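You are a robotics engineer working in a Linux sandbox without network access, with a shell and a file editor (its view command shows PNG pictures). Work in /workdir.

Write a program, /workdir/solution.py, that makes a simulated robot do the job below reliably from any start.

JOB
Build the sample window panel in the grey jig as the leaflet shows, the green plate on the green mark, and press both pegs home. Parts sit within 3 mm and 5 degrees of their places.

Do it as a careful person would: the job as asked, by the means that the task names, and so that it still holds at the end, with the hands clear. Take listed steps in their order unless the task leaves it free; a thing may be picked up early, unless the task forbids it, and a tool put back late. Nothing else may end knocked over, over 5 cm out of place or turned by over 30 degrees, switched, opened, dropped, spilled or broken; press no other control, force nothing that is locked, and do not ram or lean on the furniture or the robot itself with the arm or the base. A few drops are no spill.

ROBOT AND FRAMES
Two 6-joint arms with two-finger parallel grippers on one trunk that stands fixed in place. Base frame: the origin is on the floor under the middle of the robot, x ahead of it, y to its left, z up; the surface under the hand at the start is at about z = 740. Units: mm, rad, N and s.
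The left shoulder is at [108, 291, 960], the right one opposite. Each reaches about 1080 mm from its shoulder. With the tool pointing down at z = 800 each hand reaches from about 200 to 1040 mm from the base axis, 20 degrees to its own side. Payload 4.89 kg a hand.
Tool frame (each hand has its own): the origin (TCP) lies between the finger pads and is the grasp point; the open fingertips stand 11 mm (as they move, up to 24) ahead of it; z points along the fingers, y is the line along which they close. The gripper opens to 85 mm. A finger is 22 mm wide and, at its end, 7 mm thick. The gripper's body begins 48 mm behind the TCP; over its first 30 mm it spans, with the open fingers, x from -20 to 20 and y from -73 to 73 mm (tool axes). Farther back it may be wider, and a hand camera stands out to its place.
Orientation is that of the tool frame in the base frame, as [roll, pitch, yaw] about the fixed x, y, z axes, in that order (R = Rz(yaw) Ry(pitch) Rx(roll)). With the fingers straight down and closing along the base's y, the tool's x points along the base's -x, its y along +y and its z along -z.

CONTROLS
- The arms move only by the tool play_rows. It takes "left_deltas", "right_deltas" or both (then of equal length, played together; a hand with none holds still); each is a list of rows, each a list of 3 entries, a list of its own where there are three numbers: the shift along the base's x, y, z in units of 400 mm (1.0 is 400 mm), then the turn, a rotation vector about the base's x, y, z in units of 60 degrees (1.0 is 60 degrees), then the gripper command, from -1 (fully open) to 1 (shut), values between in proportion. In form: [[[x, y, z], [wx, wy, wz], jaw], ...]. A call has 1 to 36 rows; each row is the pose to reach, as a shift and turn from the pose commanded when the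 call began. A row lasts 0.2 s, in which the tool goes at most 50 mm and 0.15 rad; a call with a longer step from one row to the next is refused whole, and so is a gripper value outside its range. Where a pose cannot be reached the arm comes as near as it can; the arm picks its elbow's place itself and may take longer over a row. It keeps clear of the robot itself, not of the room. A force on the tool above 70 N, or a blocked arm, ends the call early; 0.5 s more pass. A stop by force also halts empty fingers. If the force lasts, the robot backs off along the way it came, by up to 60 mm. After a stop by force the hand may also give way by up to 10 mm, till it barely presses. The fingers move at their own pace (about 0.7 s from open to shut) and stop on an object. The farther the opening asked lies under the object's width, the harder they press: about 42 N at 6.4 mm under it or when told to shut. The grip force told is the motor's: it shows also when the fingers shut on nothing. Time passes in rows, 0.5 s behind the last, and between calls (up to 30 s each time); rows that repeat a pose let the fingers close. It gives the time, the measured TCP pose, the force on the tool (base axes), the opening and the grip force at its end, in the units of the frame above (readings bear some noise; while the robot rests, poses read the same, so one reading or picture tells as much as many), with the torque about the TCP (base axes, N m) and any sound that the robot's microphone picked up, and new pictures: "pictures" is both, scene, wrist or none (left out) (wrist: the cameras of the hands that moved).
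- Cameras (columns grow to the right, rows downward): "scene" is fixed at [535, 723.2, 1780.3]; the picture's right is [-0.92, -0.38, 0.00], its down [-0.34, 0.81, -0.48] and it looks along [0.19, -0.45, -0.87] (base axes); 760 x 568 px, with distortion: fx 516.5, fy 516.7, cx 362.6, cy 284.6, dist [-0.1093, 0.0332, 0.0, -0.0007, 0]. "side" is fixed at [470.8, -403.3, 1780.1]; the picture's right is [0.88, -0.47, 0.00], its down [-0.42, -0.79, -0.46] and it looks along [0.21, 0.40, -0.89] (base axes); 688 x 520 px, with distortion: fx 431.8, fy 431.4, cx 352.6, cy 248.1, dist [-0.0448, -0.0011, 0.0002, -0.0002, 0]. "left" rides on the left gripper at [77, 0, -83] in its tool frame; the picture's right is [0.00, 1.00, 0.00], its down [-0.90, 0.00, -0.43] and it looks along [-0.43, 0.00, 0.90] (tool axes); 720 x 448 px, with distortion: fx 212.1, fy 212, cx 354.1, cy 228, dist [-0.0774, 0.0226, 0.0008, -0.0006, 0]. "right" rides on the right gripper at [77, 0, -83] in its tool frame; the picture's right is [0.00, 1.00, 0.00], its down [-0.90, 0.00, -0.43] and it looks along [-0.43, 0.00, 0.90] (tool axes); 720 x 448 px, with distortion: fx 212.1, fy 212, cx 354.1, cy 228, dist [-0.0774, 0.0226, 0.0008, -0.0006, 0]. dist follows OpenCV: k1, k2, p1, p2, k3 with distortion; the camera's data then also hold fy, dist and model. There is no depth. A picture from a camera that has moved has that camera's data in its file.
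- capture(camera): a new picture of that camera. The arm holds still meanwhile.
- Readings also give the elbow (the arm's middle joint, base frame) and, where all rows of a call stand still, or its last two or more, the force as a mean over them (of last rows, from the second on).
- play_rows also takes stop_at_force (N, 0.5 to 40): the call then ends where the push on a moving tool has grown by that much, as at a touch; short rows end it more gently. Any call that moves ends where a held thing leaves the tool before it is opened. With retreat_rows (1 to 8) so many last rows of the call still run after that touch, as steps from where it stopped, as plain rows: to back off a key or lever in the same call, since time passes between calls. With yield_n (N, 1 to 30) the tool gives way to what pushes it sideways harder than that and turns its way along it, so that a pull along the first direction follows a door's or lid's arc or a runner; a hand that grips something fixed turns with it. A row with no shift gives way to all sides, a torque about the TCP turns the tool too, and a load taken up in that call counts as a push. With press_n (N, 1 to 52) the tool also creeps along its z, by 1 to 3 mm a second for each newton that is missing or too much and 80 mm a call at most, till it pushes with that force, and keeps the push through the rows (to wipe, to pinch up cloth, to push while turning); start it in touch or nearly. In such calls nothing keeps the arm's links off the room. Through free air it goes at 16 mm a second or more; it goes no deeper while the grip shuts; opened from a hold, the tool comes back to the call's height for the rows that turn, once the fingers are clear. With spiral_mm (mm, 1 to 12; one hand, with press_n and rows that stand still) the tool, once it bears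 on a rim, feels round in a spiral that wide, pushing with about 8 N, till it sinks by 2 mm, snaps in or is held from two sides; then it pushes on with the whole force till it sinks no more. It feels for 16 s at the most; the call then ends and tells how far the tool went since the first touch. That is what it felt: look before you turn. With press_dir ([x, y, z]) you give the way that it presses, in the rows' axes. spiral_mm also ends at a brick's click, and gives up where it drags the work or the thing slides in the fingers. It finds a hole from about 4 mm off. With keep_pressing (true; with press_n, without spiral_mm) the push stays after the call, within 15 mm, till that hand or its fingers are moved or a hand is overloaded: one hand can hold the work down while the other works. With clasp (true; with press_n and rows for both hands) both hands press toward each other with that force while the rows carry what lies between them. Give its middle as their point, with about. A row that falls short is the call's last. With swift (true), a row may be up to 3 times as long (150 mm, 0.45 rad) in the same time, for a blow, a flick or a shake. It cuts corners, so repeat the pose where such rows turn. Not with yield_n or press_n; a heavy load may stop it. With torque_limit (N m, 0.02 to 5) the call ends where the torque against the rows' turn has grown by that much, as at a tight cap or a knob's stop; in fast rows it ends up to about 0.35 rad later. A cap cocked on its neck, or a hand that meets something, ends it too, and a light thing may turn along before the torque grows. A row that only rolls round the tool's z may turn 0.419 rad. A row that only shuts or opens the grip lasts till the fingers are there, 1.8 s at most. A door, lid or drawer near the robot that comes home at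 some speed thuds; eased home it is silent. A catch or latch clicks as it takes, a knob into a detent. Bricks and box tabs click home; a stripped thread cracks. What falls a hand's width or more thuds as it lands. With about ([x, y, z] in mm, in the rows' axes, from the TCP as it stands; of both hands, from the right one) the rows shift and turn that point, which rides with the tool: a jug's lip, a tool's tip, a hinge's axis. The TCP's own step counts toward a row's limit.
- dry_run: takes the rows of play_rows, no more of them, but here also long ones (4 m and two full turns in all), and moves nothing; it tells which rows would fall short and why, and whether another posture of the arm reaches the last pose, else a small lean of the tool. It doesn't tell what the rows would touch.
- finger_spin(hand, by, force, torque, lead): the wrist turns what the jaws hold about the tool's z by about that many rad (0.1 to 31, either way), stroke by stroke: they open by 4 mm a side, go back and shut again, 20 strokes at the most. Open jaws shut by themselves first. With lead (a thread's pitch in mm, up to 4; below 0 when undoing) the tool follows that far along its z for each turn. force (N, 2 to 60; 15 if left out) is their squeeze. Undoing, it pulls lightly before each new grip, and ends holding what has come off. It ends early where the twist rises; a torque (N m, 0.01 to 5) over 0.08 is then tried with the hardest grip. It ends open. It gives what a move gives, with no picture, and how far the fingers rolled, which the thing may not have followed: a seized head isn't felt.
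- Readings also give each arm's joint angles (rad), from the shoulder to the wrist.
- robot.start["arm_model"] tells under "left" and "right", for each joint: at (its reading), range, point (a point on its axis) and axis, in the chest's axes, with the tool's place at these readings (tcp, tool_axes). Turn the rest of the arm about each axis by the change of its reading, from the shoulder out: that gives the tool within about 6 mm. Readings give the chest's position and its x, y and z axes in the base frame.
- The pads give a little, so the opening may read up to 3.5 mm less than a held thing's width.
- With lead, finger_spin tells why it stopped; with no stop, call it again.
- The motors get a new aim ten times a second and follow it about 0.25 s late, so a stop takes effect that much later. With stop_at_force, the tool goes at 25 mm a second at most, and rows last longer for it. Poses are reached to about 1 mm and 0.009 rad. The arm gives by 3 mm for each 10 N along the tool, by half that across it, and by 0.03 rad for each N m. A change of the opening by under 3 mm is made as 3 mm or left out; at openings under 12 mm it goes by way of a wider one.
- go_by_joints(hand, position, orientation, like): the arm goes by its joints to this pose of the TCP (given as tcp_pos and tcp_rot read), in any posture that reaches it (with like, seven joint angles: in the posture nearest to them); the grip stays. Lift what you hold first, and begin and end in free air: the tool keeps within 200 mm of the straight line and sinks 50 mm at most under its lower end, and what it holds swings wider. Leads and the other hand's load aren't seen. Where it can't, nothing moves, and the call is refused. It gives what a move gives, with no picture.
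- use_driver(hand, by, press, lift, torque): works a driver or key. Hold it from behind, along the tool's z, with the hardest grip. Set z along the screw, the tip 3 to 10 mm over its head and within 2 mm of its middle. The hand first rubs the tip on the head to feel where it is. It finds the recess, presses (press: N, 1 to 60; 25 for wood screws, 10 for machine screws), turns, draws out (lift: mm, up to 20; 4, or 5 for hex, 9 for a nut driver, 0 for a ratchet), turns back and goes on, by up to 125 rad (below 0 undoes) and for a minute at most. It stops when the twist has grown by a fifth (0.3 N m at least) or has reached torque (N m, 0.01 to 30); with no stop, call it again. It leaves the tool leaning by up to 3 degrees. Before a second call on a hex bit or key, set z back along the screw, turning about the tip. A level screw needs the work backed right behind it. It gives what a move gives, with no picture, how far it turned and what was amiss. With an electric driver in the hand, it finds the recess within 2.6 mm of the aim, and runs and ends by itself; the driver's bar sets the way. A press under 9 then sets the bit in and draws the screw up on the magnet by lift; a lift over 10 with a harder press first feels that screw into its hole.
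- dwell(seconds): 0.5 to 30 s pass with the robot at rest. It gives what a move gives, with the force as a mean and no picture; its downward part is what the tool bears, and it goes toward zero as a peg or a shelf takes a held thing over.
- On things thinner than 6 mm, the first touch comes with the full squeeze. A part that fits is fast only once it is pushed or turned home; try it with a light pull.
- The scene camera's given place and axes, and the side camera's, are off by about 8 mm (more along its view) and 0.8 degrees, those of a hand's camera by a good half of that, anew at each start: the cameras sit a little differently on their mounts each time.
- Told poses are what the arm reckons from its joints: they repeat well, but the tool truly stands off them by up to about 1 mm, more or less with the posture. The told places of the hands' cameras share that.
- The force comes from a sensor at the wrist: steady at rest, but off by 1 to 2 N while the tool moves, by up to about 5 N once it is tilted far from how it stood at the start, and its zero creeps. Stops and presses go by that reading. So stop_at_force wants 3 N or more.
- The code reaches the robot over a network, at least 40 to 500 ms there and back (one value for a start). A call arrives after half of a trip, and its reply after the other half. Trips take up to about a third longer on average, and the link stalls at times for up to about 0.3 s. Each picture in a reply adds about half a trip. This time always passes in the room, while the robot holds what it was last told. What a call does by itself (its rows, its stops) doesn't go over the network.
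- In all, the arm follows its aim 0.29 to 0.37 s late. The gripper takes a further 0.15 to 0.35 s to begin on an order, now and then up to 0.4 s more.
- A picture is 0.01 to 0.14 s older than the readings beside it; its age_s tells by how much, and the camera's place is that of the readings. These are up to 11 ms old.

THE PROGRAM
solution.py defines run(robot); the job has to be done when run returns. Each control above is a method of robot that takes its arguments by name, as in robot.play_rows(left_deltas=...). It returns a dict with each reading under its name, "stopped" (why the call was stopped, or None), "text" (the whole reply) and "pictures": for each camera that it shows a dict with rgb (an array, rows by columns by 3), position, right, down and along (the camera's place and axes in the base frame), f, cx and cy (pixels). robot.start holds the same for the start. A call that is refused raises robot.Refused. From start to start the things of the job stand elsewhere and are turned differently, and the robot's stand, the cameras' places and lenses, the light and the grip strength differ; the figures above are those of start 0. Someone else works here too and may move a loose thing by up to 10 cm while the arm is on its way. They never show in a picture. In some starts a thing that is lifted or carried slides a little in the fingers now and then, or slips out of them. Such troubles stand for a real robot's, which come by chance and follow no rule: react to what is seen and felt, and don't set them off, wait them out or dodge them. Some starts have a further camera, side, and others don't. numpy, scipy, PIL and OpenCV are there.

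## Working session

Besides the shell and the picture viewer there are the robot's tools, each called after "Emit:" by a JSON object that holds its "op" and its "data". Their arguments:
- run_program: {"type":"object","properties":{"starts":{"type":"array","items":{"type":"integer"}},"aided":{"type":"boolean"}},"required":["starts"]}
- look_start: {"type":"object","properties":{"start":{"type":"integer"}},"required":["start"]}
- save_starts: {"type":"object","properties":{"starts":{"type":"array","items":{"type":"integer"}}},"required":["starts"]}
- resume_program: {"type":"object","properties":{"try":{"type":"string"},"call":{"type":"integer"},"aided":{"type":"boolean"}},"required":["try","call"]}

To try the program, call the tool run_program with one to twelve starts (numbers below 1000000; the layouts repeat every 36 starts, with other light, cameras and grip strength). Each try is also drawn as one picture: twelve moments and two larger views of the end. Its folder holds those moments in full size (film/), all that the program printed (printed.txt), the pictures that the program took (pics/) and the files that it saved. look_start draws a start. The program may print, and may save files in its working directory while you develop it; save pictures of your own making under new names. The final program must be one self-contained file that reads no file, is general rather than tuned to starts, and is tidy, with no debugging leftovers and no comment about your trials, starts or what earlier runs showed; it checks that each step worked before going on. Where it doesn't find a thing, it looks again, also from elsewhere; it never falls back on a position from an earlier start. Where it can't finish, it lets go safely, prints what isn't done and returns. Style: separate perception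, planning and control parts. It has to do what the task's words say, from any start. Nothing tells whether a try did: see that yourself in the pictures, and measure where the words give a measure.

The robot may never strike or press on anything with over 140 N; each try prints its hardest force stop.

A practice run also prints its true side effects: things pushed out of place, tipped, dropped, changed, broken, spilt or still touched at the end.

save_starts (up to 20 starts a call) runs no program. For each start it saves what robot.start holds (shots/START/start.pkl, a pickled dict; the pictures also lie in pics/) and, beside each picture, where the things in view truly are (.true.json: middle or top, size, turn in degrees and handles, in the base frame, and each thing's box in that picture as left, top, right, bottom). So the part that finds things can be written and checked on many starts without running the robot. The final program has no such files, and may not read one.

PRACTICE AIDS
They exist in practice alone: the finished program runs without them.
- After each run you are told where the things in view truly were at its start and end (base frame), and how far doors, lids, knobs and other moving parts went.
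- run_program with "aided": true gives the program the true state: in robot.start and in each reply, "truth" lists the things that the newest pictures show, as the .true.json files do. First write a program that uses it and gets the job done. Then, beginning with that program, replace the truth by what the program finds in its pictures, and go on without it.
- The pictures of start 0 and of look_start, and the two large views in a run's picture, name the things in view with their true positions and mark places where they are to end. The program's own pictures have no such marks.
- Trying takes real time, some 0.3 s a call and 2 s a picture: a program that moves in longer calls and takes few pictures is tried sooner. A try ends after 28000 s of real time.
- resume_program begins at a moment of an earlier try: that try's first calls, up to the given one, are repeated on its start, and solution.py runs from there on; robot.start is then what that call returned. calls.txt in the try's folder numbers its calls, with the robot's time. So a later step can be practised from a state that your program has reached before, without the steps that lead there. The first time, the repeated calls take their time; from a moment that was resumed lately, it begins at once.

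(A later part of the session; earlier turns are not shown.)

```bash
cd /workdir; cat src/g_planning.py src/m_control.py
```

```text
def clearance(scene, points, radii=0.0, without=None, enough=30.0):
    """How far spheres stay from the table and from all on it, but for one part."""
    radii = np.broadcast_to(radii, len(points))
    least = min(enough, (points[:, 2] - radii).min() - scene.table_z)
    middle = points.mean(0)
    spread = (norm(points - middle, axis=1) + radii).max()
    for body in scene.bodies + [Body(LEAFLET, scene.jig.T)]:
        to_body = inv(body.T)
        if body is without or box_distance(body.shape.hull, apply(to_body, [middle]))[0] > spread + least:
            continue
        local = apply(to_body, points)
        near = box_distance(body.shape.hull, local) - radii < least
        if near.any():
            least = min(least, (box_distance(body.shape.boxes, local[near]) - radii[near]).min())
    return least


def arm_clearance(scene, arm, tool, opening, without=None):
    """How far the hand and the wrist stay from everything but one part."""
    hand = clearance(scene, apply(tool, hand_bulk(round(opening))), without=without)
    return min(hand, clearance(scene, *arm.kinematics.wrist_spheres(tool), without) - 8)


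def part_clearance(scene, part, T):
    return clearance(scene, apply(T, part.shape.bulk), without=part)


def within_reach(arm, tool, spare=10.0):
    """The pose itself, or the nearest one toward the arm's base that it reaches."""
    inward = unit((arm.kinematics.base - tool[:3, 3]) * [1, 1, 0])
    for distance in np.arange(0, 400, 5.0):
        if arm.kinematics.solve(shifted(tool, inward * distance))[2] >= spare:
            return shifted(tool, inward * distance)
    return tool


def plan_route(scene, arm, goal):
    """Rows that take the hand, with what it holds, to a pose without touching anything; None if there are none."""
    start, held = arm.aim, arm.held

    def room(tool):
        hand = arm_clearance(scene, arm, tool, arm.opening, held)
        return min(hand, part_clearance(scene, held, tool @ arm.hold)) if held else hand

    def waypoint(tool, z, pull):
        inward = unit((arm.kinematics.base - tool[:3, 3]) * [1, 1, 0])
        return within_reach(arm, shifted(tool, Z * (z - tool[2, 3]) + inward * pull))

    need = min(20.0, room(start) - 1, room(goal) - 1)
    top = max(start[2, 3], goal[2, 3])
    detours = [[]] + [[waypoint(start, top + lift, pull), waypoint(goal, top + lift, pull)]
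                      for lift, pull in ((0, 0), (30, 0), (30, 70), (90, 0), (90, 160), (170, 250))]
    for detour in detours:
        stops = [start] + detour + [goal]
        rows = [T for a, b in zip(stops, stops[1:]) if norm(difference(a, b)) > 1e-6 for T in arm.kinematics.line(a, b)]
        if all(arm.kinematics.solve(T)[2] > 0 and room(T) >= need for T in rows):
            return rows
    return None


Grasp = namedtuple("Grasp", "tool width opening face cost")  # in the part's frame; face: the side the hand comes from
Move = namedtuple("Move", "arm part grasp goal cost final")
LIFT = 85.0  # how far a part is raised to clear its neighbours
PEG_START = 15.0  # how deep a peg is set into its hole before it is let go


def beam_grasps(kind, fetching):
    """Ways to hold a beam, or the board by a rail. Those for fetching it need not be fit for seating it."""
    sites, depths, pitches = [(s, 0, abs(s) / 14) for s in (0, -18, 18, -36, 36)], {28.0: 0, 16.0: 2.5}, (0, 8, 16, 24)
    if kind is SHEATHING:
        sites, depths, pitches = [(s, side * 80.75, abs(s) / 14) for s in (0, -25, 25) for side in (-1, 1)], {7.5: 0}, (0, 10)
    elif kind is BLOCKS and not fetching:
        sites, depths, pitches = sites[:3], {11.0: 0}, (0, 8)
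    leans = [(sign * pitch, 0) for pitch in pitches + (34, 45) * fetching for sign in (1, -1)][1:]
    if fetching:
        leans += [(pitch, roll) for pitch in (0, -20, 20, -35, 35) for roll in (-8, 8, -15, 15, -22, 22)]
    for quarter in range(4 if fetching else 1):
        side = pose(rotation=expm(X * quarter * np.pi / 2))
        width, height = np.abs(kind.shape.size @ side[:3, 1:3])
        width = 38.5 if kind is SHEATHING else width
        for (x, y, site_cost), depth, (pitch, roll), yaw, gap in itertools.product(sites, depths, leans, (0, np.pi), (5, 3)):
            tool = tool_pose((x, y, height / 2 - depth), yaw, rad(pitch), rad(roll)) @ pose((0, 0, -finger_tip(width)))
            opening = (width + 2 * gap) / np.cos(rad(roll)) + 1.5 * depth * np.sin(rad(abs(roll)))
            cost = site_cost + depths[depth] + abs(pitch) / 6 + abs(roll) / 2.5 + (gap < 5)
            if opening < 85:
                yield Grasp(side @ tool, width, opening, side[:3, 2], cost)


def peg_grasps(fetching):
    """Ways to hold a lying peg: to seat it, by its head and leaning toward its tip; to fetch it, also end to end."""
    head = apply(PEG_LYING, X * (PEG_HEAD - PEG.size[0]) / 2)
    if fetching:
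        sites = (head, 0, 2 * PEG_HEAD_RADIUS, 0), (Z * head[2], 90, PEG.size[0], 2)
        leans = itertools.product((0, -12, 12, -24, 24, -35, 35, -45, 45, -52, 52), (0, -9, 9), (0, -16, 16))
        ways = [(site, yaw + skew, width, lean, roll, cost + abs(lean) / 12 + abs(roll) / 3 + abs(skew) / 4)
                for (lean, roll, skew), (site, yaw, width, cost) in itertools.product(leans, sites) if not (yaw and roll)]
    else:
        ways = [(head, 0, 2 * PEG_HEAD_RADIUS, lean, 0, abs(lean - 42) / 5) for lean in (42, 48, 35, 28, 22)]
    for (site, yaw, width, lean, roll, cost), back, gap in itertools.product(ways, (0, 1), (7, 4.5)):
        pitch, aside = rad(lean) * (-1) ** back, np.clip(lean / 10, -4, 4) * (-1) ** back
        low = (11 - abs(aside)) * abs(np.sin(pitch)) + (width / 2 + gap + 8) * abs(np.sin(rad(roll))) * np.cos(pitch)
        ahead = (site[2] - 2 - low) / np.cos(pitch)
        tool = tool_pose(site, rad(yaw) + back * np.pi, pitch, rad(roll)) @ pose((-aside, 0, ahead - finger_tip(width)))
        yield Grasp(inv(PEG_LYING) @ tool, width, width + 2 * gap, None, cost + 0.1 * back + (gap < 7))


@functools.lru_cache(maxsize=None)
def grasps_of(kind, fetching):
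    return sorted(peg_grasps(fetching) if kind is PEGS else beam_grasps(kind, fetching), key=lambda grasp: grasp.cost)


def way_out(T, grasp):
    """The direction in which the open hand leaves a part at T."""
    return Z if grasp.face is None else T[:3, :3] @ grasp.face


def hold_of(grasp, tool=None):
    """The part's pose in the tool frame once the pads have squared it up; tool is where they truly shut on it."""
    held = inv(grasp.tool if tool is None else tool)
    across = grasp.tool[:3, 1] if grasp.face is None else np.rint(grasp.tool[:3, 1] * 0.75)
    site = apply(held @ grasp.tool, Z * finger_tip(grasp.width))
    return nudged(pose(site), np.r_[0, -site[1], 0, turn_between(held[:3, :3] @ across, Y)]) @ pose(-site) @ held


def can_work_at(scene, arm, part, tool, opening, out=Z):
    """Whether the hand can come to a pose against the direction out, open that wide, and rise from it again."""
    poses = [shifted(tool, offset) for offset in (0, out * 25, out * LIFT, Z * LIFT)]
    return (all(arm.kinematics.reaches(T, 6) for T in poses)
            and all(arm_clearance(scene, arm, T, opening, part) > (0.3 if part.kind is PEGS else 1.2) for T in poses))


def release_height(part):
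    """How far above its seat a part is let go. The fingers do not fit into a bay, nor under a peg's head."""
    return {BLOCKS: 16.0, PEGS: PEG_SHANK - PEG_START}.get(part.kind, 0.0)


def can_release(scene, arm, part, grasp, goal, hold, final):
    tool = shifted(goal, Z * release_height(part) * final) @ inv(hold)
    return can_work_at(scene, arm, part, tool, grasp.width + 8, way_out(goal, grasp))


def plan_direct(scene, arms, part, start, goals, final):
    """The best single move of a part from start to one of the goal poses, or None."""
    for grasp in grasps_of(part.kind, not final):
        pick = start @ grasp.tool
        if pick[2, 2] > -0.55 or all(goal[2, :3] @ grasp.tool[:3, 2] > -0.5 for goal in goals):
            continue
        able = [arm for arm in arms if arm.kinematics.reaches(pick)]
        if not able or box_distance(part.shape.boxes, apply(grasp.tool, hand_bulk(round(grasp.opening)))).min() < 1:
            continue
        hold, out = hold_of(grasp), way_out(start, grasp)
        able = [arm for arm in able if can_work_at(scene, arm, part, pick, grasp.opening, out)]
        options = []
        for arm, goal in itertools.product(able, goals):
            place = goal @ inv(hold)
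            if place[2, 2] < -0.5 and arm.kinematics.reaches(place):
                turn = abs(arm.kinematics.solve(pick)[1] - arm.kinematics.solve(place)[1])
                options.append((turn + norm(place[:3, 3] - arm.kinematics.base) / 300, arm, goal))
        if options and part_clearance(scene, part, shifted(pick @ hold, Z * LIFT)) > 3:
            for _, arm, goal in sorted(options, key=lambda option: option[0]):
                if can_release(scene, arm, part, grasp, goal, hold, final):
                    return Move(arm, part, grasp, goal, grasp.cost, final)
    return None


# How a beam may rest on the table, by the number of quarter turns in the hand that bring it upright from there.
RESTS = [[np.zeros(3)], [Y * np.pi / 2, -Y * np.pi / 2], [X * np.pi / 2, -X * np.pi / 2, X * np.pi]]


def staging_places(scene, part, turns=0):
    """Free places on the table in front of the jig, where both arms reach a part."""
    yaws = (90, -90, 60, -60, 120, -120) + (0, 180, 30, -30, 150, -150) * (turns == 1 or part.kind is PEGS)
    for y, yaw, rest in itertools.product((0, 120, -120, 240, -240), yaws, RESTS[turns]):
        foot = scene.jig.T @ flat_pose(-235, y, -JIG_THICKNESS, rad(yaw))
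        height = np.abs(expm(rest)[2]) @ part.shape.size / 2
        T = foot @ pose(Z * height, expm(rest)) if turns else lying(part.shape, foot)
        around = apply(T, part.shape.bulk) * [1, 1, 0] + Z * (scene.table_z + 30)
        if clearance(scene, around, without=part) > 25:
            yield T


def plan_move(scene, arms, part, goals, start=None, most_turns=2):
    """The next move of a part toward one of its goals: straight there, or first to a better place or way up."""
    start = part.T if start is None else start
    best = None
    if part.kind is SHEATHING or is_level(part.shape, start):
        best = plan_direct(scene, arms, part, start, goals, True)
    if part.kind is SHEATHING or (best and best.cost < 5):
        return best
    for turns in range(1 if best or part.kind is PEGS else most_turns + 1):
        places = list(itertools.islice(staging_places(scene, part, turns), 26)) if most_turns >= 0 else []
        for _ in range(8):
            fetch = plan_direct(scene, arms, part, start, places, False) if places else None
            if not fetch:
                break
            onward = plan_move(scene, arms, part, goals, fetch.goal, turns - 1)
            if onward and (turns or onward.cost < 5):
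                cost = fetch.cost + onward.cost + 4
                return best if best and best.cost <= cost else fetch._replace(cost=cost)
            places = [place for place in places if place is not fetch.goal]
    return best


def seats_of(scene, kind):
    """The poses in which a next part of this kind belongs, from the measured parts that take it."""
    def spanning(a, b):
        """The pose midway between two points, its x axis from the first to the second."""
        return flat_pose(*(a + b)[:2] / 2, kind.shape.size[2] / 2, np.arctan2(*(b - a)[1::-1]))

    def notch(part, distance, axis, side):
        """The middle of the floor of that notch of a seated part which lies on the given side."""
        floors = [(end * distance, TIMBER_WIDTH / 2 - NOTCH_DEPTH, 0) for end in (-1, 1)]
        return max(apply(inv(scene.jig.T) @ part.T, floors), key=lambda point: point[axis] * side)

    def in_order(parts, axis):
        return sorted(parts, key=lambda part: (inv(scene.jig.T) @ part.T)[axis, 3])

    if kind in (SOLE, HEAD):
        seats = [flat_pose(0, 0, 0, np.pi * (kind is SOLE)) @ pose((0, -PLATE_AT, TIMBER_HEIGHT / 2))]
    elif kind is STUDS:
        plates = in_order(scene.seated(SOLE, HEAD), 1)
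        seats = [spanning(*[notch(plate, STUD_AT, 0, side) for plate in plates][::side]) for side in (1, -1)]
    elif kind is TRIMMERS:
        studs = in_order(scene.seated(STUDS), 0)
        seats = [spanning(*[notch(stud, TRIMMER_AT, 1, side) for stud in studs]) for side in (1, -1)]
    elif kind is BLOCKS:
        frame = [(inv(scene.jig.T) @ part.T)[:3, 3] for part in scene.seated(SOLE, HEAD, TRIMMERS)]
        x = np.mean([(inv(scene.jig.T) @ stud.T)[0, 3] for stud in scene.seated(STUDS)])
        seats = [flat_pose(x, np.mean([p[1] for p in frame if p[1] * side > 0]), kind.shape.size[2] / 2) for side in (1, -1)]
    elif kind is PEGS:
        holes = apply(inv(scene.jig.T) @ scene.seated(SHEATHING)[0].T, [(s * PLATE_AT, 0, 0) for s in (-1, 1)])
        home = pose(Z * (PANEL_HEIGHT + (PEG_HEAD - PEG_SHANK) / 2), expm(Y * np.pi / 2))
        seats = [flat_pose(*hole[:2], 0, yaw) @ home for hole in holes for yaw in rad(np.arange(0, 360, 30))]
    else:
        holes = [(inv(scene.jig.T) @ plate.T)[:3, 3] for plate in scene.seated(SOLE, HEAD)]
        seats = [shifted(spanning(*holes), Z * TIMBER_HEIGHT)]
    seats = [scene.jig.T @ seat for seat in seats]
    seats = [seat for seat in seats if all(norm(seat[:3, 3] - part.centre) > 30 for part in scene.seated(kind))]
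    return seats if kind.shape in (PLATE, STUD, PEG) else seats + [seat @ HALF_TURN for seat in seats]


class Entry:
    """Poses of a part that is cocked over a close seat, so that the bottom corner toward a given point leads."""

    def __init__(self, part, seat, toward):
        self.seat, self.length = seat, part.shape.size[0]
        self.rim = POCKET_DEPTH if part.shape is PLATE else TIMBER_HEIGHT
        self.signs = np.where(apply(inv(seat), toward)[:2] < 0, -1, 1)
        self.corner = part.shape.size / 2 * [*self.signs, -1]
        self.outward = (seat[:3, :2] * self.signs).T

    def pose(self, along, across, depth, rise=0.0, roll=0.0):
        """The corner lies that far outward of its place and under the rim; the other end is raised by rise."""
        turn = expm([-self.signs[1] * roll, self.signs[0] * rise / self.length, 0])
        return self.seat @ pose(self.corner + [*self.signs * [along, across], self.rim - depth], turn) @ pose(-self.corner)


def straight(start, end, count=3, rest=3):
    """Poses in even steps from start to end, and some more in which the arm comes to rest."""
    return [nudged(start, difference(end, start) * min(i / count, 1)) for i in range(1, count + rest + 1)]


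def rocking(start, end, length, sway=1.7, stride=1.3):
    """Poses that walk a part down a close fit from start to end.

    An end that rubs on its wall catches there. So the part is leaned against each end wall in turn,
    and only its free end is lowered.
    """
    step = difference(end, start)
    strokes = int(np.ceil(max(norm(step[:3]) / stride, 2)))
    rows, tilt = [start], 0.0
    for i in range(strokes):
        side = (-1) ** i
        rows += straight(rows[-1], nudged(start, step * i / strokes) @ on_foot(side * sway, tilt), 2, 0)
        tilt = -side * stride / length
        rows += straight(rows[-1], nudged(start, step * (i + 1) / strokes) @ on_foot(side * sway, tilt), 1, 1)
    return rows[1:] + straight(rows[-1], end, 2, 2)


def on_foot(shift, tilt):
    """A lengthwise shift of a part's underside, and a tilt about it."""
    return pose((shift, 0, -TIMBER_HEIGHT / 2), expm(Y * tilt)) @ pose(Z * TIMBER_HEIGHT / 2)


# ======================================================================================
# Control: one arm with its gripper and camera
# ======================================================================================

COMPLIANCE = np.array([0.15, 0.15, 0.3])  # mm for each N, in the tool's axes


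class Trouble(Exception):
    """A step did not work out."""


class Link:
    """The robot and its newest readings."""

    def __init__(self, robot):
        self.robot, self.readings = robot, dict(robot.start)

    def call(self, name, **arguments):
        try:
            reply = getattr(self.robot, name)(**arguments)
        except self.robot.Refused as refusal:
            raise Trouble(f"{name} was refused: {refusal}") from refusal
        self.readings.update(reply)
        return reply


class Arm:
    """Rows count from the commanded pose, which is not told: aim keeps track of it."""

    def __init__(self, link, side):
        self.link, self.side = link, side
        self.kinematics = Kinematics(link.readings["arm_model"][side], np.array(link.readings["chest position"]))
        self.mount = Mount()
        self.jaw = 1 - 2 * min(self.opening, 85.0) / 85
        self.aim, self.landings = self.tool, 1
        self.free_force = self.force
        self.held, self.hold = None, None  # the part in the fingers, and its pose in the tool frame
        self.watch = None

    def reading(self, name):
        return self.link.readings[f"{self.side}_{name}"]

    @property
    def told_tool(self):
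        return pose(self.reading("tcp_pos"), Rotation.from_euler("xyz", self.reading("tcp_rot")).as_matrix())

    @property
    def tool(self):
        return self.mount.arm_error @ self.told_tool

    @property
    def pads(self):
        return self.tool @ pose(Z * 9)

    def take(self, part, hold):
        self.held, self.hold, part.T = part, hold, self.tool @ hold

    def set_error(self, error):
        """Takes on how the poses that this arm tells are off."""
        self.aim = error @ inv(self.mount.arm_error) @ self.aim
        self.mount.arm_error = error

    @property
    def opening(self):
        return float(self.reading("grip_width"))

    @property
    def force(self):
        return np.array(self.reading("contact_force"))

    @property
    def push(self):
        """The force that has come up since the last move through free air."""
        return self.force - self.free_force

    def play(self, poses, **options):
        """Plays tool poses as rows. Tells why the robot stopped early, if it did."""
        stopped = None
        while poses and not stopped:
            turns = [norm(difference(T, self.aim)[3:]) for T in poses[:36]]
            count = next((i + 1 for i, turn in enumerate(turns) if turn > 2.8), len(turns))
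            steps = [difference(T, self.aim) for T in poses[:count]]
            rows = [[(s[:3] / 400).tolist(), (s[3:] / rad(60)).tolist(), float(self.jaw)] for s in steps]
            stopped = self.link.call("play_rows", **{f"{self.side}_deltas": rows}, **options)["stopped"]
            self.aim, poses = poses[count - 1], poses[count:]
        axes = self.tool[:3, :3]
        unloaded = shifted(self.tool, -axes @ (COMPLIANCE * (self.push @ axes)))
        if stopped or "press_n" in options or norm(difference(unloaded, self.aim)[:3]) > 4:
            self.aim, self.landings = unloaded, 1
        if self.held:
            self.held.T = self.tool @ self.hold
            if self.opening < 6 or "left the tool" in (stopped or ""):
                lost, self.held = self.held, None
                raise Trouble(f"the {lost.kind.name} has slipped out of the fingers")
        return stopped

    def follow(self, poses):
        """Plays rows through free air. Each landing there tells a little more of the commanded pose."""
        stopped = self.play(poses)
        if stopped:
            raise Trouble(f"the {self.side} arm was stopped: {stopped}")
        self.free_force = self.force
        self.landings = min(self.landings + 1, 8)
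        self.aim = nudged(self.aim, difference(self.tool, self.aim) / self.landings)

    def move(self, goal, shift=45.0):
        self.follow(self.kinematics.line(self.aim, goal, shift))

    def feel(self, goal, force, step=5.0):
        """Goes toward a pose till the push grows by force. Tells whether it met something."""
        return bool(self.play(self.kinematics.line(self.aim, goal, step, ease=False), stop_at_force=force))

    def ask_opening(self, width):
        """Sets the opening that the next rows carry."""
        self.jaw = float(np.clip(1 - 2 * width / 85, -1, 1))

    def set_opening(self, width):
        self.ask_opening(width)
        self.play([self.aim])

    def look(self):
        picture = self.link.call("capture", camera=self.side)["pictures"][self.side]
        fingers_hide = self.held is None or self.held.shape in (BOARD, PEG)
        return View(picture, self.mount, self.told_tool, gripper_boxes(self.opening)[:None if fingers_hide else 2])
```

```bash
cd /workdir; cat src/n_skills.py src/z_job.py
```

```text
# ======================================================================================
# Control: skills
# ======================================================================================

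GIVE = 0.8  # mm for each N by which the foot of a held part yields


class Snag(Trouble):
    """A held part did not go into its seat."""


class Skills:
    def __init__(self, robot):
        self.link = Link(robot)
        self.left, self.right = self.arms = Arm(self.link, "left"), Arm(self.link, "right")
        self.scene, self.move, self.board_layings = None, None, 0

    # ---- moving about ----

    def parking(self, arm):
        return tool_pose(np.array([420, 540, 1050]) * arm.kinematics.mirror)

    def park(self, arm):
        if norm(arm.aim[:3, 3] - self.parking(arm)[:3, 3]) > 20:
            self.go(arm, self.parking(arm))

    def go(self, arm, goal):
        rows = plan_route(self.scene, arm, goal) if self.scene else arm.kinematics.line(arm.aim, goal)
        if rows is None:
            raise Trouble(f"the {arm.side} arm has no free way")
        if rows:
            arm.follow(rows)

    def travel(self, arm, goal):
        """Takes one hand to a pose, with the other out of its way."""
        self.park(self.right if arm is self.left else self.left)
        self.go(arm, goal)

    def look_from(self, arm, tool):
        self.travel(arm, within_reach(arm, tool))
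        return arm.look()

    def nearest_arm(self, point):
        """The arm that is nearest to a point, and the heading from its base to there."""
        arm = min(self.arms, key=lambda arm: norm(point - arm.kinematics.base))
        return arm, np.arctan2(*(point - arm.kinematics.base)[1::-1])

    # ---- taking and leaving ----

    def check_place(self, part, view):
        """Updates a loose part and its neighbours from a view, in which it has to be where it was."""
        if not self.scene.refit(part, [view]):
            raise Trouble(f"the {part.kind.name} is not where it was")
        for other in self.scene.loose():
            if other is not part and is_level(other.shape, other.T) and norm(other.centre - part.centre) < 200:
                self.scene.refit(other, [view], 5)

    def pick(self, move):
        """Takes a part from in front of the hand and lifts it."""
        arm, part, grasp = move.arm, move.part, move.grasp
        out, tool = way_out(part.T, grasp), part.T @ grasp.tool
        rise = max(apply(part.T, part.shape.bulk) @ out) + 12 - apply(tool, Z * finger_tip(grasp.width)) @ out
        arm.ask_opening(grasp.opening)
        arm.move(shifted(tool, out * rise))
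        self.check_place(part, arm.look())
        tool = part.T @ grasp.tool
        if norm(difference(shifted(tool, out * rise), arm.aim) * [1, 1, 1, 50, 50, 50]) > 2:
            arm.move(shifted(tool, out * rise))
        if arm.feel(tool, 8) and (arm.tool - tool)[:3, 3] @ out > 2.5:
            raise Trouble(f"the fingers met something at the {part.kind.name}")
        arm.set_opening(0)
        log("   gripped", arm.opening, arm.reading("gripper_force"), arm.push)
        if not -4 < arm.opening - grasp.width < 4:
            arm.set_opening(grasp.opening)
            raise Trouble(f"the fingers did not close on the {part.kind.name}")
        arm.take(part, hold_of(grasp, inv(part.T) @ arm.tool))
        if move.final and part.kind is not PEGS:
            arm.watch = HoldWatch(part, arm.look(), arm.pads)
        arm.move(shifted(arm.aim, Z * LIFT), 30)

    def release(self, move):
        arm, out = move.arm, way_out(move.part.T, move.grasp)
        arm.held = None
        arm.set_opening(move.grasp.width + 10)
        arm.move(shifted(arm.aim, out * LIFT), 30)

    def set_down(self, move):
        arm = move.arm
        tool = move.goal @ inv(arm.hold)
        self.travel(arm, shifted(tool, Z * LIFT))
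        arm.move(shifted(tool, Z * 35))
        if not arm.feel(shifted(tool, Z * 8), 5):
            arm.feel(shifted(tool, -Z * 10), 4, 1.8)
        log("   set down", tool_error(arm, tool), arm.push)
        move.part.T = move.goal
        self.release(move)

    def press(self, point, force):
        """Presses down on a point with the shut fingers. Tells how far above it they came to rest."""
        arm, heading = self.nearest_arm(point)
        tool = tool_pose(point + Z * finger_tip(0), heading)
        arm.ask_opening(0)
        self.travel(arm, shifted(tool, Z * 45))
        arm.follow([arm.aim] * 2)
        if arm.feel(shifted(tool, -Z * 8), 4, 3):
            for _ in range(4):
                before = arm.tool[2, 3]
                arm.play([arm.aim] * 8, press_n=force)
                log("   pressed", tool_error(arm, tool), arm.push, arm.link.readings["text"][-200:].replace("\n", " | "))
                if before - arm.tool[2, 3] < 0.7:
                    break
        height = arm.tool[2, 3] - tool[2, 3]
        arm.move(shifted(arm.tool, Z * 60), 20)
        return height

    # ---- seating ----

    def check_hold(self, arm):
        """Measures how the held part sits in the fingers; gives the angle by which it has swung there."""
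        part, before = arm.held, arm.hold
        T = arm.watch.follow(arm.look(), part.T, arm.pads)
        if T is None:
            raise Trouble(f"the {part.kind.name} is not seen in the fingers")
        arm.take(part, inv(arm.tool) @ T)
        return abs(difference(arm.hold, before)[4])

    def guide(self, arm, poses, force=25):
        """Takes the held part through these poses. Tells whether it was stopped."""
        return bool(arm.play([T @ inv(arm.hold) for T in poses], stop_at_force=force))

    def slide(self, arm, start, way):
        """Slides the held part from a pose till it bears on a wall. Tells how far it was sent and where it first touched.

        A wall that belongs to a loose part gives way, so a light push counts too if it lasts.
        """
        touches = []
        for sent in np.arange(1.2, 9, 1.2):
            self.guide(arm, straight(arm.aim @ arm.hold, shifted(start, way * sent)))
            log("      slide", round(sent, 1), tool_error(arm), "F", arm.push @ _state["seat"][:3, :3])
            push = -arm.push @ way
            touches = touches + [sent - push * GIVE] if push > 0.9 else []
            if push > 1.8 or len(touches) > 1:
                return sent, min(touches)
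        raise Snag(f"the {arm.held.kind.name} met no wall")

    def enter(self, arm, entry, depth):
        """Starts the held part into its seat corner first, the way one does it by hand. Gives the seat as it was felt.

        The corner dips in well clear of the walls and is slid against the end wall. The other end follows and
        feels for its own wall; then both are slid against the side walls, and the part is righted.
        """
        lengthwise, sideways = entry.outward
        rise, roll, inside, aside = depth + 5, rad(14), -3.5, -4.0
        arm.move(entry.pose(inside, aside, -8, rise, roll) @ inv(arm.hold), 20)
        arm.follow([arm.aim] * 2)
        self.guide(arm, straight(arm.aim @ arm.hold, entry.pose(inside, aside, depth, rise, roll), 5, 1))
        sent, first = np.array(self.slide(arm, entry.pose(-1.5, aside, depth, rise, roll), lengthwise)) - 1.5
        self.guide(arm, straight(arm.aim @ arm.hold, entry.pose(sent, aside, depth, 0, roll), 4, 1))
        _, play = self.slide(arm, entry.pose(first, aside, depth, 0, roll), -lengthwise)
        along = first - play / 2
        across = self.slide(arm, entry.pose(along, -2.5, depth, 0, roll), sideways)[1] - 2.5 + depth * np.tan(roll)
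        self.guide(arm, straight(arm.aim @ arm.hold, entry.pose(along, across + 0.8, depth), 6, 2))
        log("      righted", round(first, 1), round(play, 1), round(across, 1), tool_error(arm), "F", arm.push @ _state["seat"][:3, :3])
        felt = shifted(entry.seat, lengthwise * along + sideways * (across - 0.6))
        self.guide(arm, straight(arm.aim @ arm.hold, shifted(felt, Z * (entry.rim - depth)), 1, 2))
        return felt

    def lower(self, arm, seat, heights):
        """Works the held part down to these heights over its seat, giving way to its side walls."""
        for height in heights:
            stopped = self.guide(arm, rocking(arm.aim @ arm.hold, shifted(seat, Z * height), arm.held.shape.size[0]), 20)
            log("      lowered", height, stopped, tool_error(arm), "F", arm.push @ _state["seat"][:3, :3])
            if self.check_hold(arm) * arm.held.shape.size[0] / 2 > 4 or stopped:
                raise Snag(f"the {arm.held.kind.name} has caught")
            push = arm.push @ seat[:3, 1]
            seat = seat @ pose(Y * np.clip(push - np.clip(push, -0.8, 0.8), -2, 2) * GIVE)
        return seat

    def fit_beam(self, arm, seat, attempt):
        """Takes the held beam from over its seat down into it."""
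        part = arm.held
        entry = Entry(part, seat, arm.kinematics.base)
        if attempt % 2:
            entry = Entry(part, seat, apply(seat, entry.corner * [-1, 1, 1]))
        last = max(release_height(part), 3)
        stages = [height for height in (entry.rim - 14, entry.rim - 36) if height > last + 4]
        seat = self.lower(arm, self.enter(arm, entry, (5.5, 7.0, 4.5)[attempt % 3]), stages + [last])
        if not release_height(part):
            arm.feel(shifted(seat, -Z * 4) @ inv(arm.hold), 7, 1.5)

    def lay_board(self, arm, seat, attempt):
        arm.move(shifted(seat, Z * 16) @ inv(arm.hold), 20)
        arm.feel(shifted(seat, -Z * 4) @ inv(arm.hold), 3.5, 1.5)

    def start_peg(self, arm, seat, attempt):
        """Sets the held peg into its hole, feeling round for it if the tip lands on the rim."""
        goal = shifted(seat, Z * release_height(arm.held)) @ inv(arm.hold)
        arm.move(shifted(goal, Z * (PEG_START + 10)), 20)
        arm.follow([arm.aim] * 2)
        for _ in range(2):
            met = arm.feel(goal, 4, 1.5)
            log("      peg", met, tool_error(arm), arm.push)
            if not met or arm.tool[2, 3] - goal[2, 3] < 3:
                return
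            arm.play([arm.aim] * 3, press_n=8, spiral_mm=4 + 2 * attempt, press_dir=[0, 0, -1])
            log("      spiral", tool_error(arm), arm.push, arm.link.readings["text"][:400].replace("\n", " | "))
            if arm.tool[2, 3] - goal[2, 3] < 3:
                return
            goal = shifted(goal, (arm.tool - goal)[:3, 3] * [1, 1, 0])
        raise Snag("the peg did not find its hole")

    def seat(self, move):
        """Carries the held part to its seat and puts it in."""
        arm, part, seat = move.arm, move.part, move.goal
        put_in = {SHEATHING: self.lay_board, PEGS: self.start_peg}.get(part.kind, self.fit_beam)
        _state["seat"] = seat
        self.travel(arm, shifted(seat, Z * LIFT) @ inv(arm.hold))
        for attempt in range(3):
            if part.kind is not PEGS:
                self.check_hold(arm)
            else:
                arm.look()
            if not can_release(self.scene, arm, part, move.grasp, seat, arm.hold, True):
                break
            try:
                put_in(arm, seat, attempt)
            except Snag as snag:
                log("SNAG", snag)
                arm.play(arm.kinematics.line(arm.aim, shifted(arm.aim, Z * (seat[2, 3] + LIFT + 15 - part.centre[2])), 10))
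                continue
            log("   down", tool_error(arm), arm.push)
            part.T, part.seated = seat, True
            return self.release(move)
        raise Trouble(f"the {part.kind.name} does not go in as it is held")

    def confirm(self, move):
        """Makes sure that a part which has been let go in its seat is right down in it."""
        arm, part, seat = move.arm, move.part, move.goal
        x, _, z = part.shape.size / 2
        if part.kind is BLOCKS:
            height = self.press(apply(seat, Z * z), 15)
            log("   block height", round(height, 1))
            home = abs(height) < 3
        elif part.kind is PEGS:
            home = True
        else:
            for _ in range(3):
                seen = self.scene.refit_seated(part, [arm.look()])
                ends = [(x - 25, 0, z), (25 - x, 0, z)]
                off = apply(part.T, ends) - apply(seat, ends)
                log("   seated at", seen, show(inv(self.scene.jig.T) @ part.T), off.ravel())
                home = seen and np.abs(off).max() < 3.0
                if seen and part.kind is SHEATHING:
                    self.board_layings += 1
                    part.seated = home and norm(off[:, :2], axis=1).max() < 0.9 + 0.4 * self.board_layings
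                    return
                if home or not seen:
                    break
                view_pose = arm.aim
                self.press(apply(seat, ends)[off[:, 2].argmax()], 20)
                arm.ask_opening(60)
                self.travel(arm, view_pose)
        if not home:
            part.seated = False
            raise Trouble(f"the {part.kind.name} is not home")

    def best_move(self, parts):
        moves = [plan_move(self.scene, self.arms, part, seats_of(self.scene, part.kind)) for part in parts]
        if not any(moves):
            raise Trouble(f"no hand can take the {parts[0].kind.name}")
        return min(filter(None, moves), key=lambda move: move.cost)

    def transfer(self, move):
        """Looks at a part from where it will be taken, plans anew from what is seen, and carries the move out."""
        def hover():
            return shifted(part.T @ move.grasp.tool, way_out(part.T, move.grasp) * LIFT)

        part = move.part
        for _ in range(3):
            arm, self.move = move.arm, move
            arm.ask_opening(85 if is_level(part.shape, part.T) and part.kind is not PEGS else move.grasp.opening)
            self.check_place(part, self.look_from(arm, hover()))
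            move = self.best_move([part])
            if move.arm is arm:
                break
        log("move", part.kind.name, gdesc(move), show(part.T))
        self.move = move
        if norm(difference(hover(), move.arm.aim) * [1, 1, 1, 99, 99, 99]) > 25:
            self.travel(move.arm, hover())
        self.pick(move)
        if move.final:
            self.seat(move)
            self.confirm(move)
        else:
            self.set_down(move)

    # ---- setting things right ----

    def put_aside(self, move):
        """Puts the held part down on a free place, so that it can be taken anew."""
        arm, part = move.arm, move.part
        for turns in range(3):
            for place in staging_places(self.scene, part, turns):
                if (place @ inv(arm.hold))[2, 2] < -0.5 and can_release(self.scene, arm, part, move.grasp, place, arm.hold, False):
                    return self.set_down(move._replace(goal=place))
        raise Trouble(f"there is no place to put the {part.kind.name}")

    def back_off(self):
        """Raises a hand that is low, after a step that failed."""
        for arm in self.arms:
            if not arm.held and arm.aim[2, 3] < self.scene.table_z + 170:
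                arm.play(arm.kinematics.line(arm.aim, within_reach(arm, shifted(arm.aim, Z * 100), 2), 25))

    def search_near(self, kind, place):
        """Looks for a missing part from several sides of the place where it was last known."""
        arm, heading = self.nearest_arm(place)
        area = [(value - 260, value + 260) for value in place[:2]]
        arm.ask_opening(85)
        views = []
        for turn, radius, height, pitch in [(0, 0, 320, 0)] + [(turn, 130, 215, 12) for turn in (-150, -80, 0, 80, 150)]:
            tool = tool_pose([*place[:2], self.scene.table_z + height], heading + rad(turn), rad(pitch))
            views.append(self.look_from(arm, shifted(tool, radius * unit(tool[:3, 0] * [1, 1, 0]))))
            if len(views) > 2:
                self.scene.discover(kind, views, area)
            if not self.scene.missing(kind):
                return
# ======================================================================================
# The job
# ======================================================================================

FLOOR_GUESS = 740.0 + JIG_THICKNESS
# Tool poses as x, y, z, yaw, pitch, roll (mm, degrees): in the base frame, then from the jig's middle.
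JIG_SEARCH = [(660, 90, 1030, 0, 12, 0), (700, 200, 1050, -90, 10, 0), (560, -60, 1080, 20, 15, 0)]
JIG_VIEWS = [(-20, 0, 200, 0, -20, 0), (20, 0, 230, 90, 0, 0), (170, 100, 260, 0, 0, -12), (20, 10, 230, -90, 0, 0)]
BENCH_VIEWS = {
    "left": [(-60, 370, 320, -90, 0, 0), (230, 400, 290, -90, 0, 12), (200, 400, 290, 0, 10, 0), (-90, 450, 320, 0, 0, 0)],
    "right": [(0, -470, 300, 90, 0, 0), (140, -520, 280, 0, 5, 0), (-80, -420, 300, 0, 0, 0)],
}
MOST_SETBACKS = 2
STEPS = [(SOLE, HEAD), (STUDS,), (TRIMMERS,), (BLOCKS,), (SHEATHING,), (PEGS,)]


def listed_pose(entry, origin=np.eye(4)):
    return origin @ tool_pose(entry[:3], *rad(entry[3:]))


def mirrored(entry):
    x, y, z, yaw, pitch, roll = entry
    return x, -y, z, -yaw, pitch, -roll


class Job(Skills):
    def survey(self):
        """Finds the jig, fits both hand cameras to it, and finds the parts."""
        views, jig = [], None
        for entry in JIG_SEARCH:
            views.append(self.look_from(self.left, listed_pose(entry)))
            jig = find_jig(views[-1:], FLOOR_GUESS) or find_jig(views, FLOOR_GUESS)
            if jig:
                break
        else:
            raise Trouble("the jig was not found")
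        jig.T = flat_pose(*jig.T[:3, 3], yaw_of(jig.T))
        self.scene = Scene(jig)
        for arm in self.arms:
            entries = JIG_VIEWS if arm is self.left else [mirrored(entry) for entry in JIG_VIEWS]
            own = [self.look_from(arm, listed_pose(entry, jig.T)) for entry in entries]
            seen = jig if arm is self.left else Body(JIG, jig.T)
            if calibrate(arm.mount, own, seen) < 0.6:
                raise Trouble(f"the {arm.side} camera could not be fitted to the jig")
            arm.set_error(jig.T @ inv(seen.T))
            views += own + [self.look_from(arm, listed_pose(entry, jig.T)) for entry in BENCH_VIEWS[arm.side]]
        for kind in (SHEATHING, STUDS, SOLE, HEAD, TRIMMERS, BLOCKS, PEG_STAND):
            self.scene.discover(kind, views)
        for part in self.scene.parts:
            self.scene.refit(part, nearest_views(views, part), 4)

    def find_missing(self, kinds):
        """Looks over the bench anew while parts of these kinds are not known."""
        views = []
        for arm in self.arms:
            if any(self.scene.missing(kind) for kind in kinds):
                arm.ask_opening(85)
                views += [self.look_from(arm, listed_pose(entry, self.scene.jig.T)) for entry in BENCH_VIEWS[arm.side]]
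                for kind in kinds:
                    self.scene.discover(kind, views)
        for kind in kinds:
            if self.scene.missing(kind):
                raise Trouble(f"a {kind.name} was not found")

    def inspect(self, arm):
        """Measures the seated parts anew with the camera of the hand that will add to them."""
        arm.ask_opening(85)
        view = self.look_from(arm, listed_pose((70, 0, 150, 0, -20, 0), self.scene.jig.T))
        for part in self.scene.seated(SHEATHING) or self.scene.seated(SOLE, HEAD, STUDS, TRIMMERS):
            seen = self.scene.refit_seated(part, [view])
            log("   inspected", part.kind.name, seen, show(inv(self.scene.jig.T) @ part.T))

    def recover(self, move):
        """Frees the hand after a move that failed, and finds out where its part is."""
        try:
            if move.arm.held:
                return self.put_aside(move)
        except Trouble:
            if move.arm.held:
                raise
        self.back_off()
        self.scene.parts.remove(move.part)
        self.search_near(move.part.kind, move.part.centre)

    def do_step(self, kinds):
        """Seats all parts of these kinds."""
        setbacks = 0
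        for _ in range(20):
            self.find_missing(kinds)
            parts = self.scene.loose(*kinds)
            if not parts:
                return
            move = self.best_move(parts)
            if move.final and move.part.kind is (PEGS if self.board_layings else SHEATHING):
                self.inspect(move.arm)
                move = self.best_move([move.part])
            try:
                self.transfer(move)
            except Trouble as trouble:
                log("TROUBLE", trouble)
                self.recover(self.move)
                setbacks += 1
                if setbacks > MOST_SETBACKS:
                    raise
        raise Trouble(f"the {kinds[0].name} did not get to its seat")

    def press_pegs(self):
        for peg in self.scene.seated(PEGS):
            height = self.press(peg.centre + Z * PEG.size[0] / 2, 45)
            log("   peg height", round(height, 1))

    def build(self):
        self.survey()
        for kinds in STEPS:
            self.do_step(kinds)
        self.press_pegs()
        for arm in self.arms:
            self.park(arm)


def run(robot):
    job = Job(robot)
    try:
        job.build()
    except Trouble as trouble:
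        print("Not done:", trouble)
```

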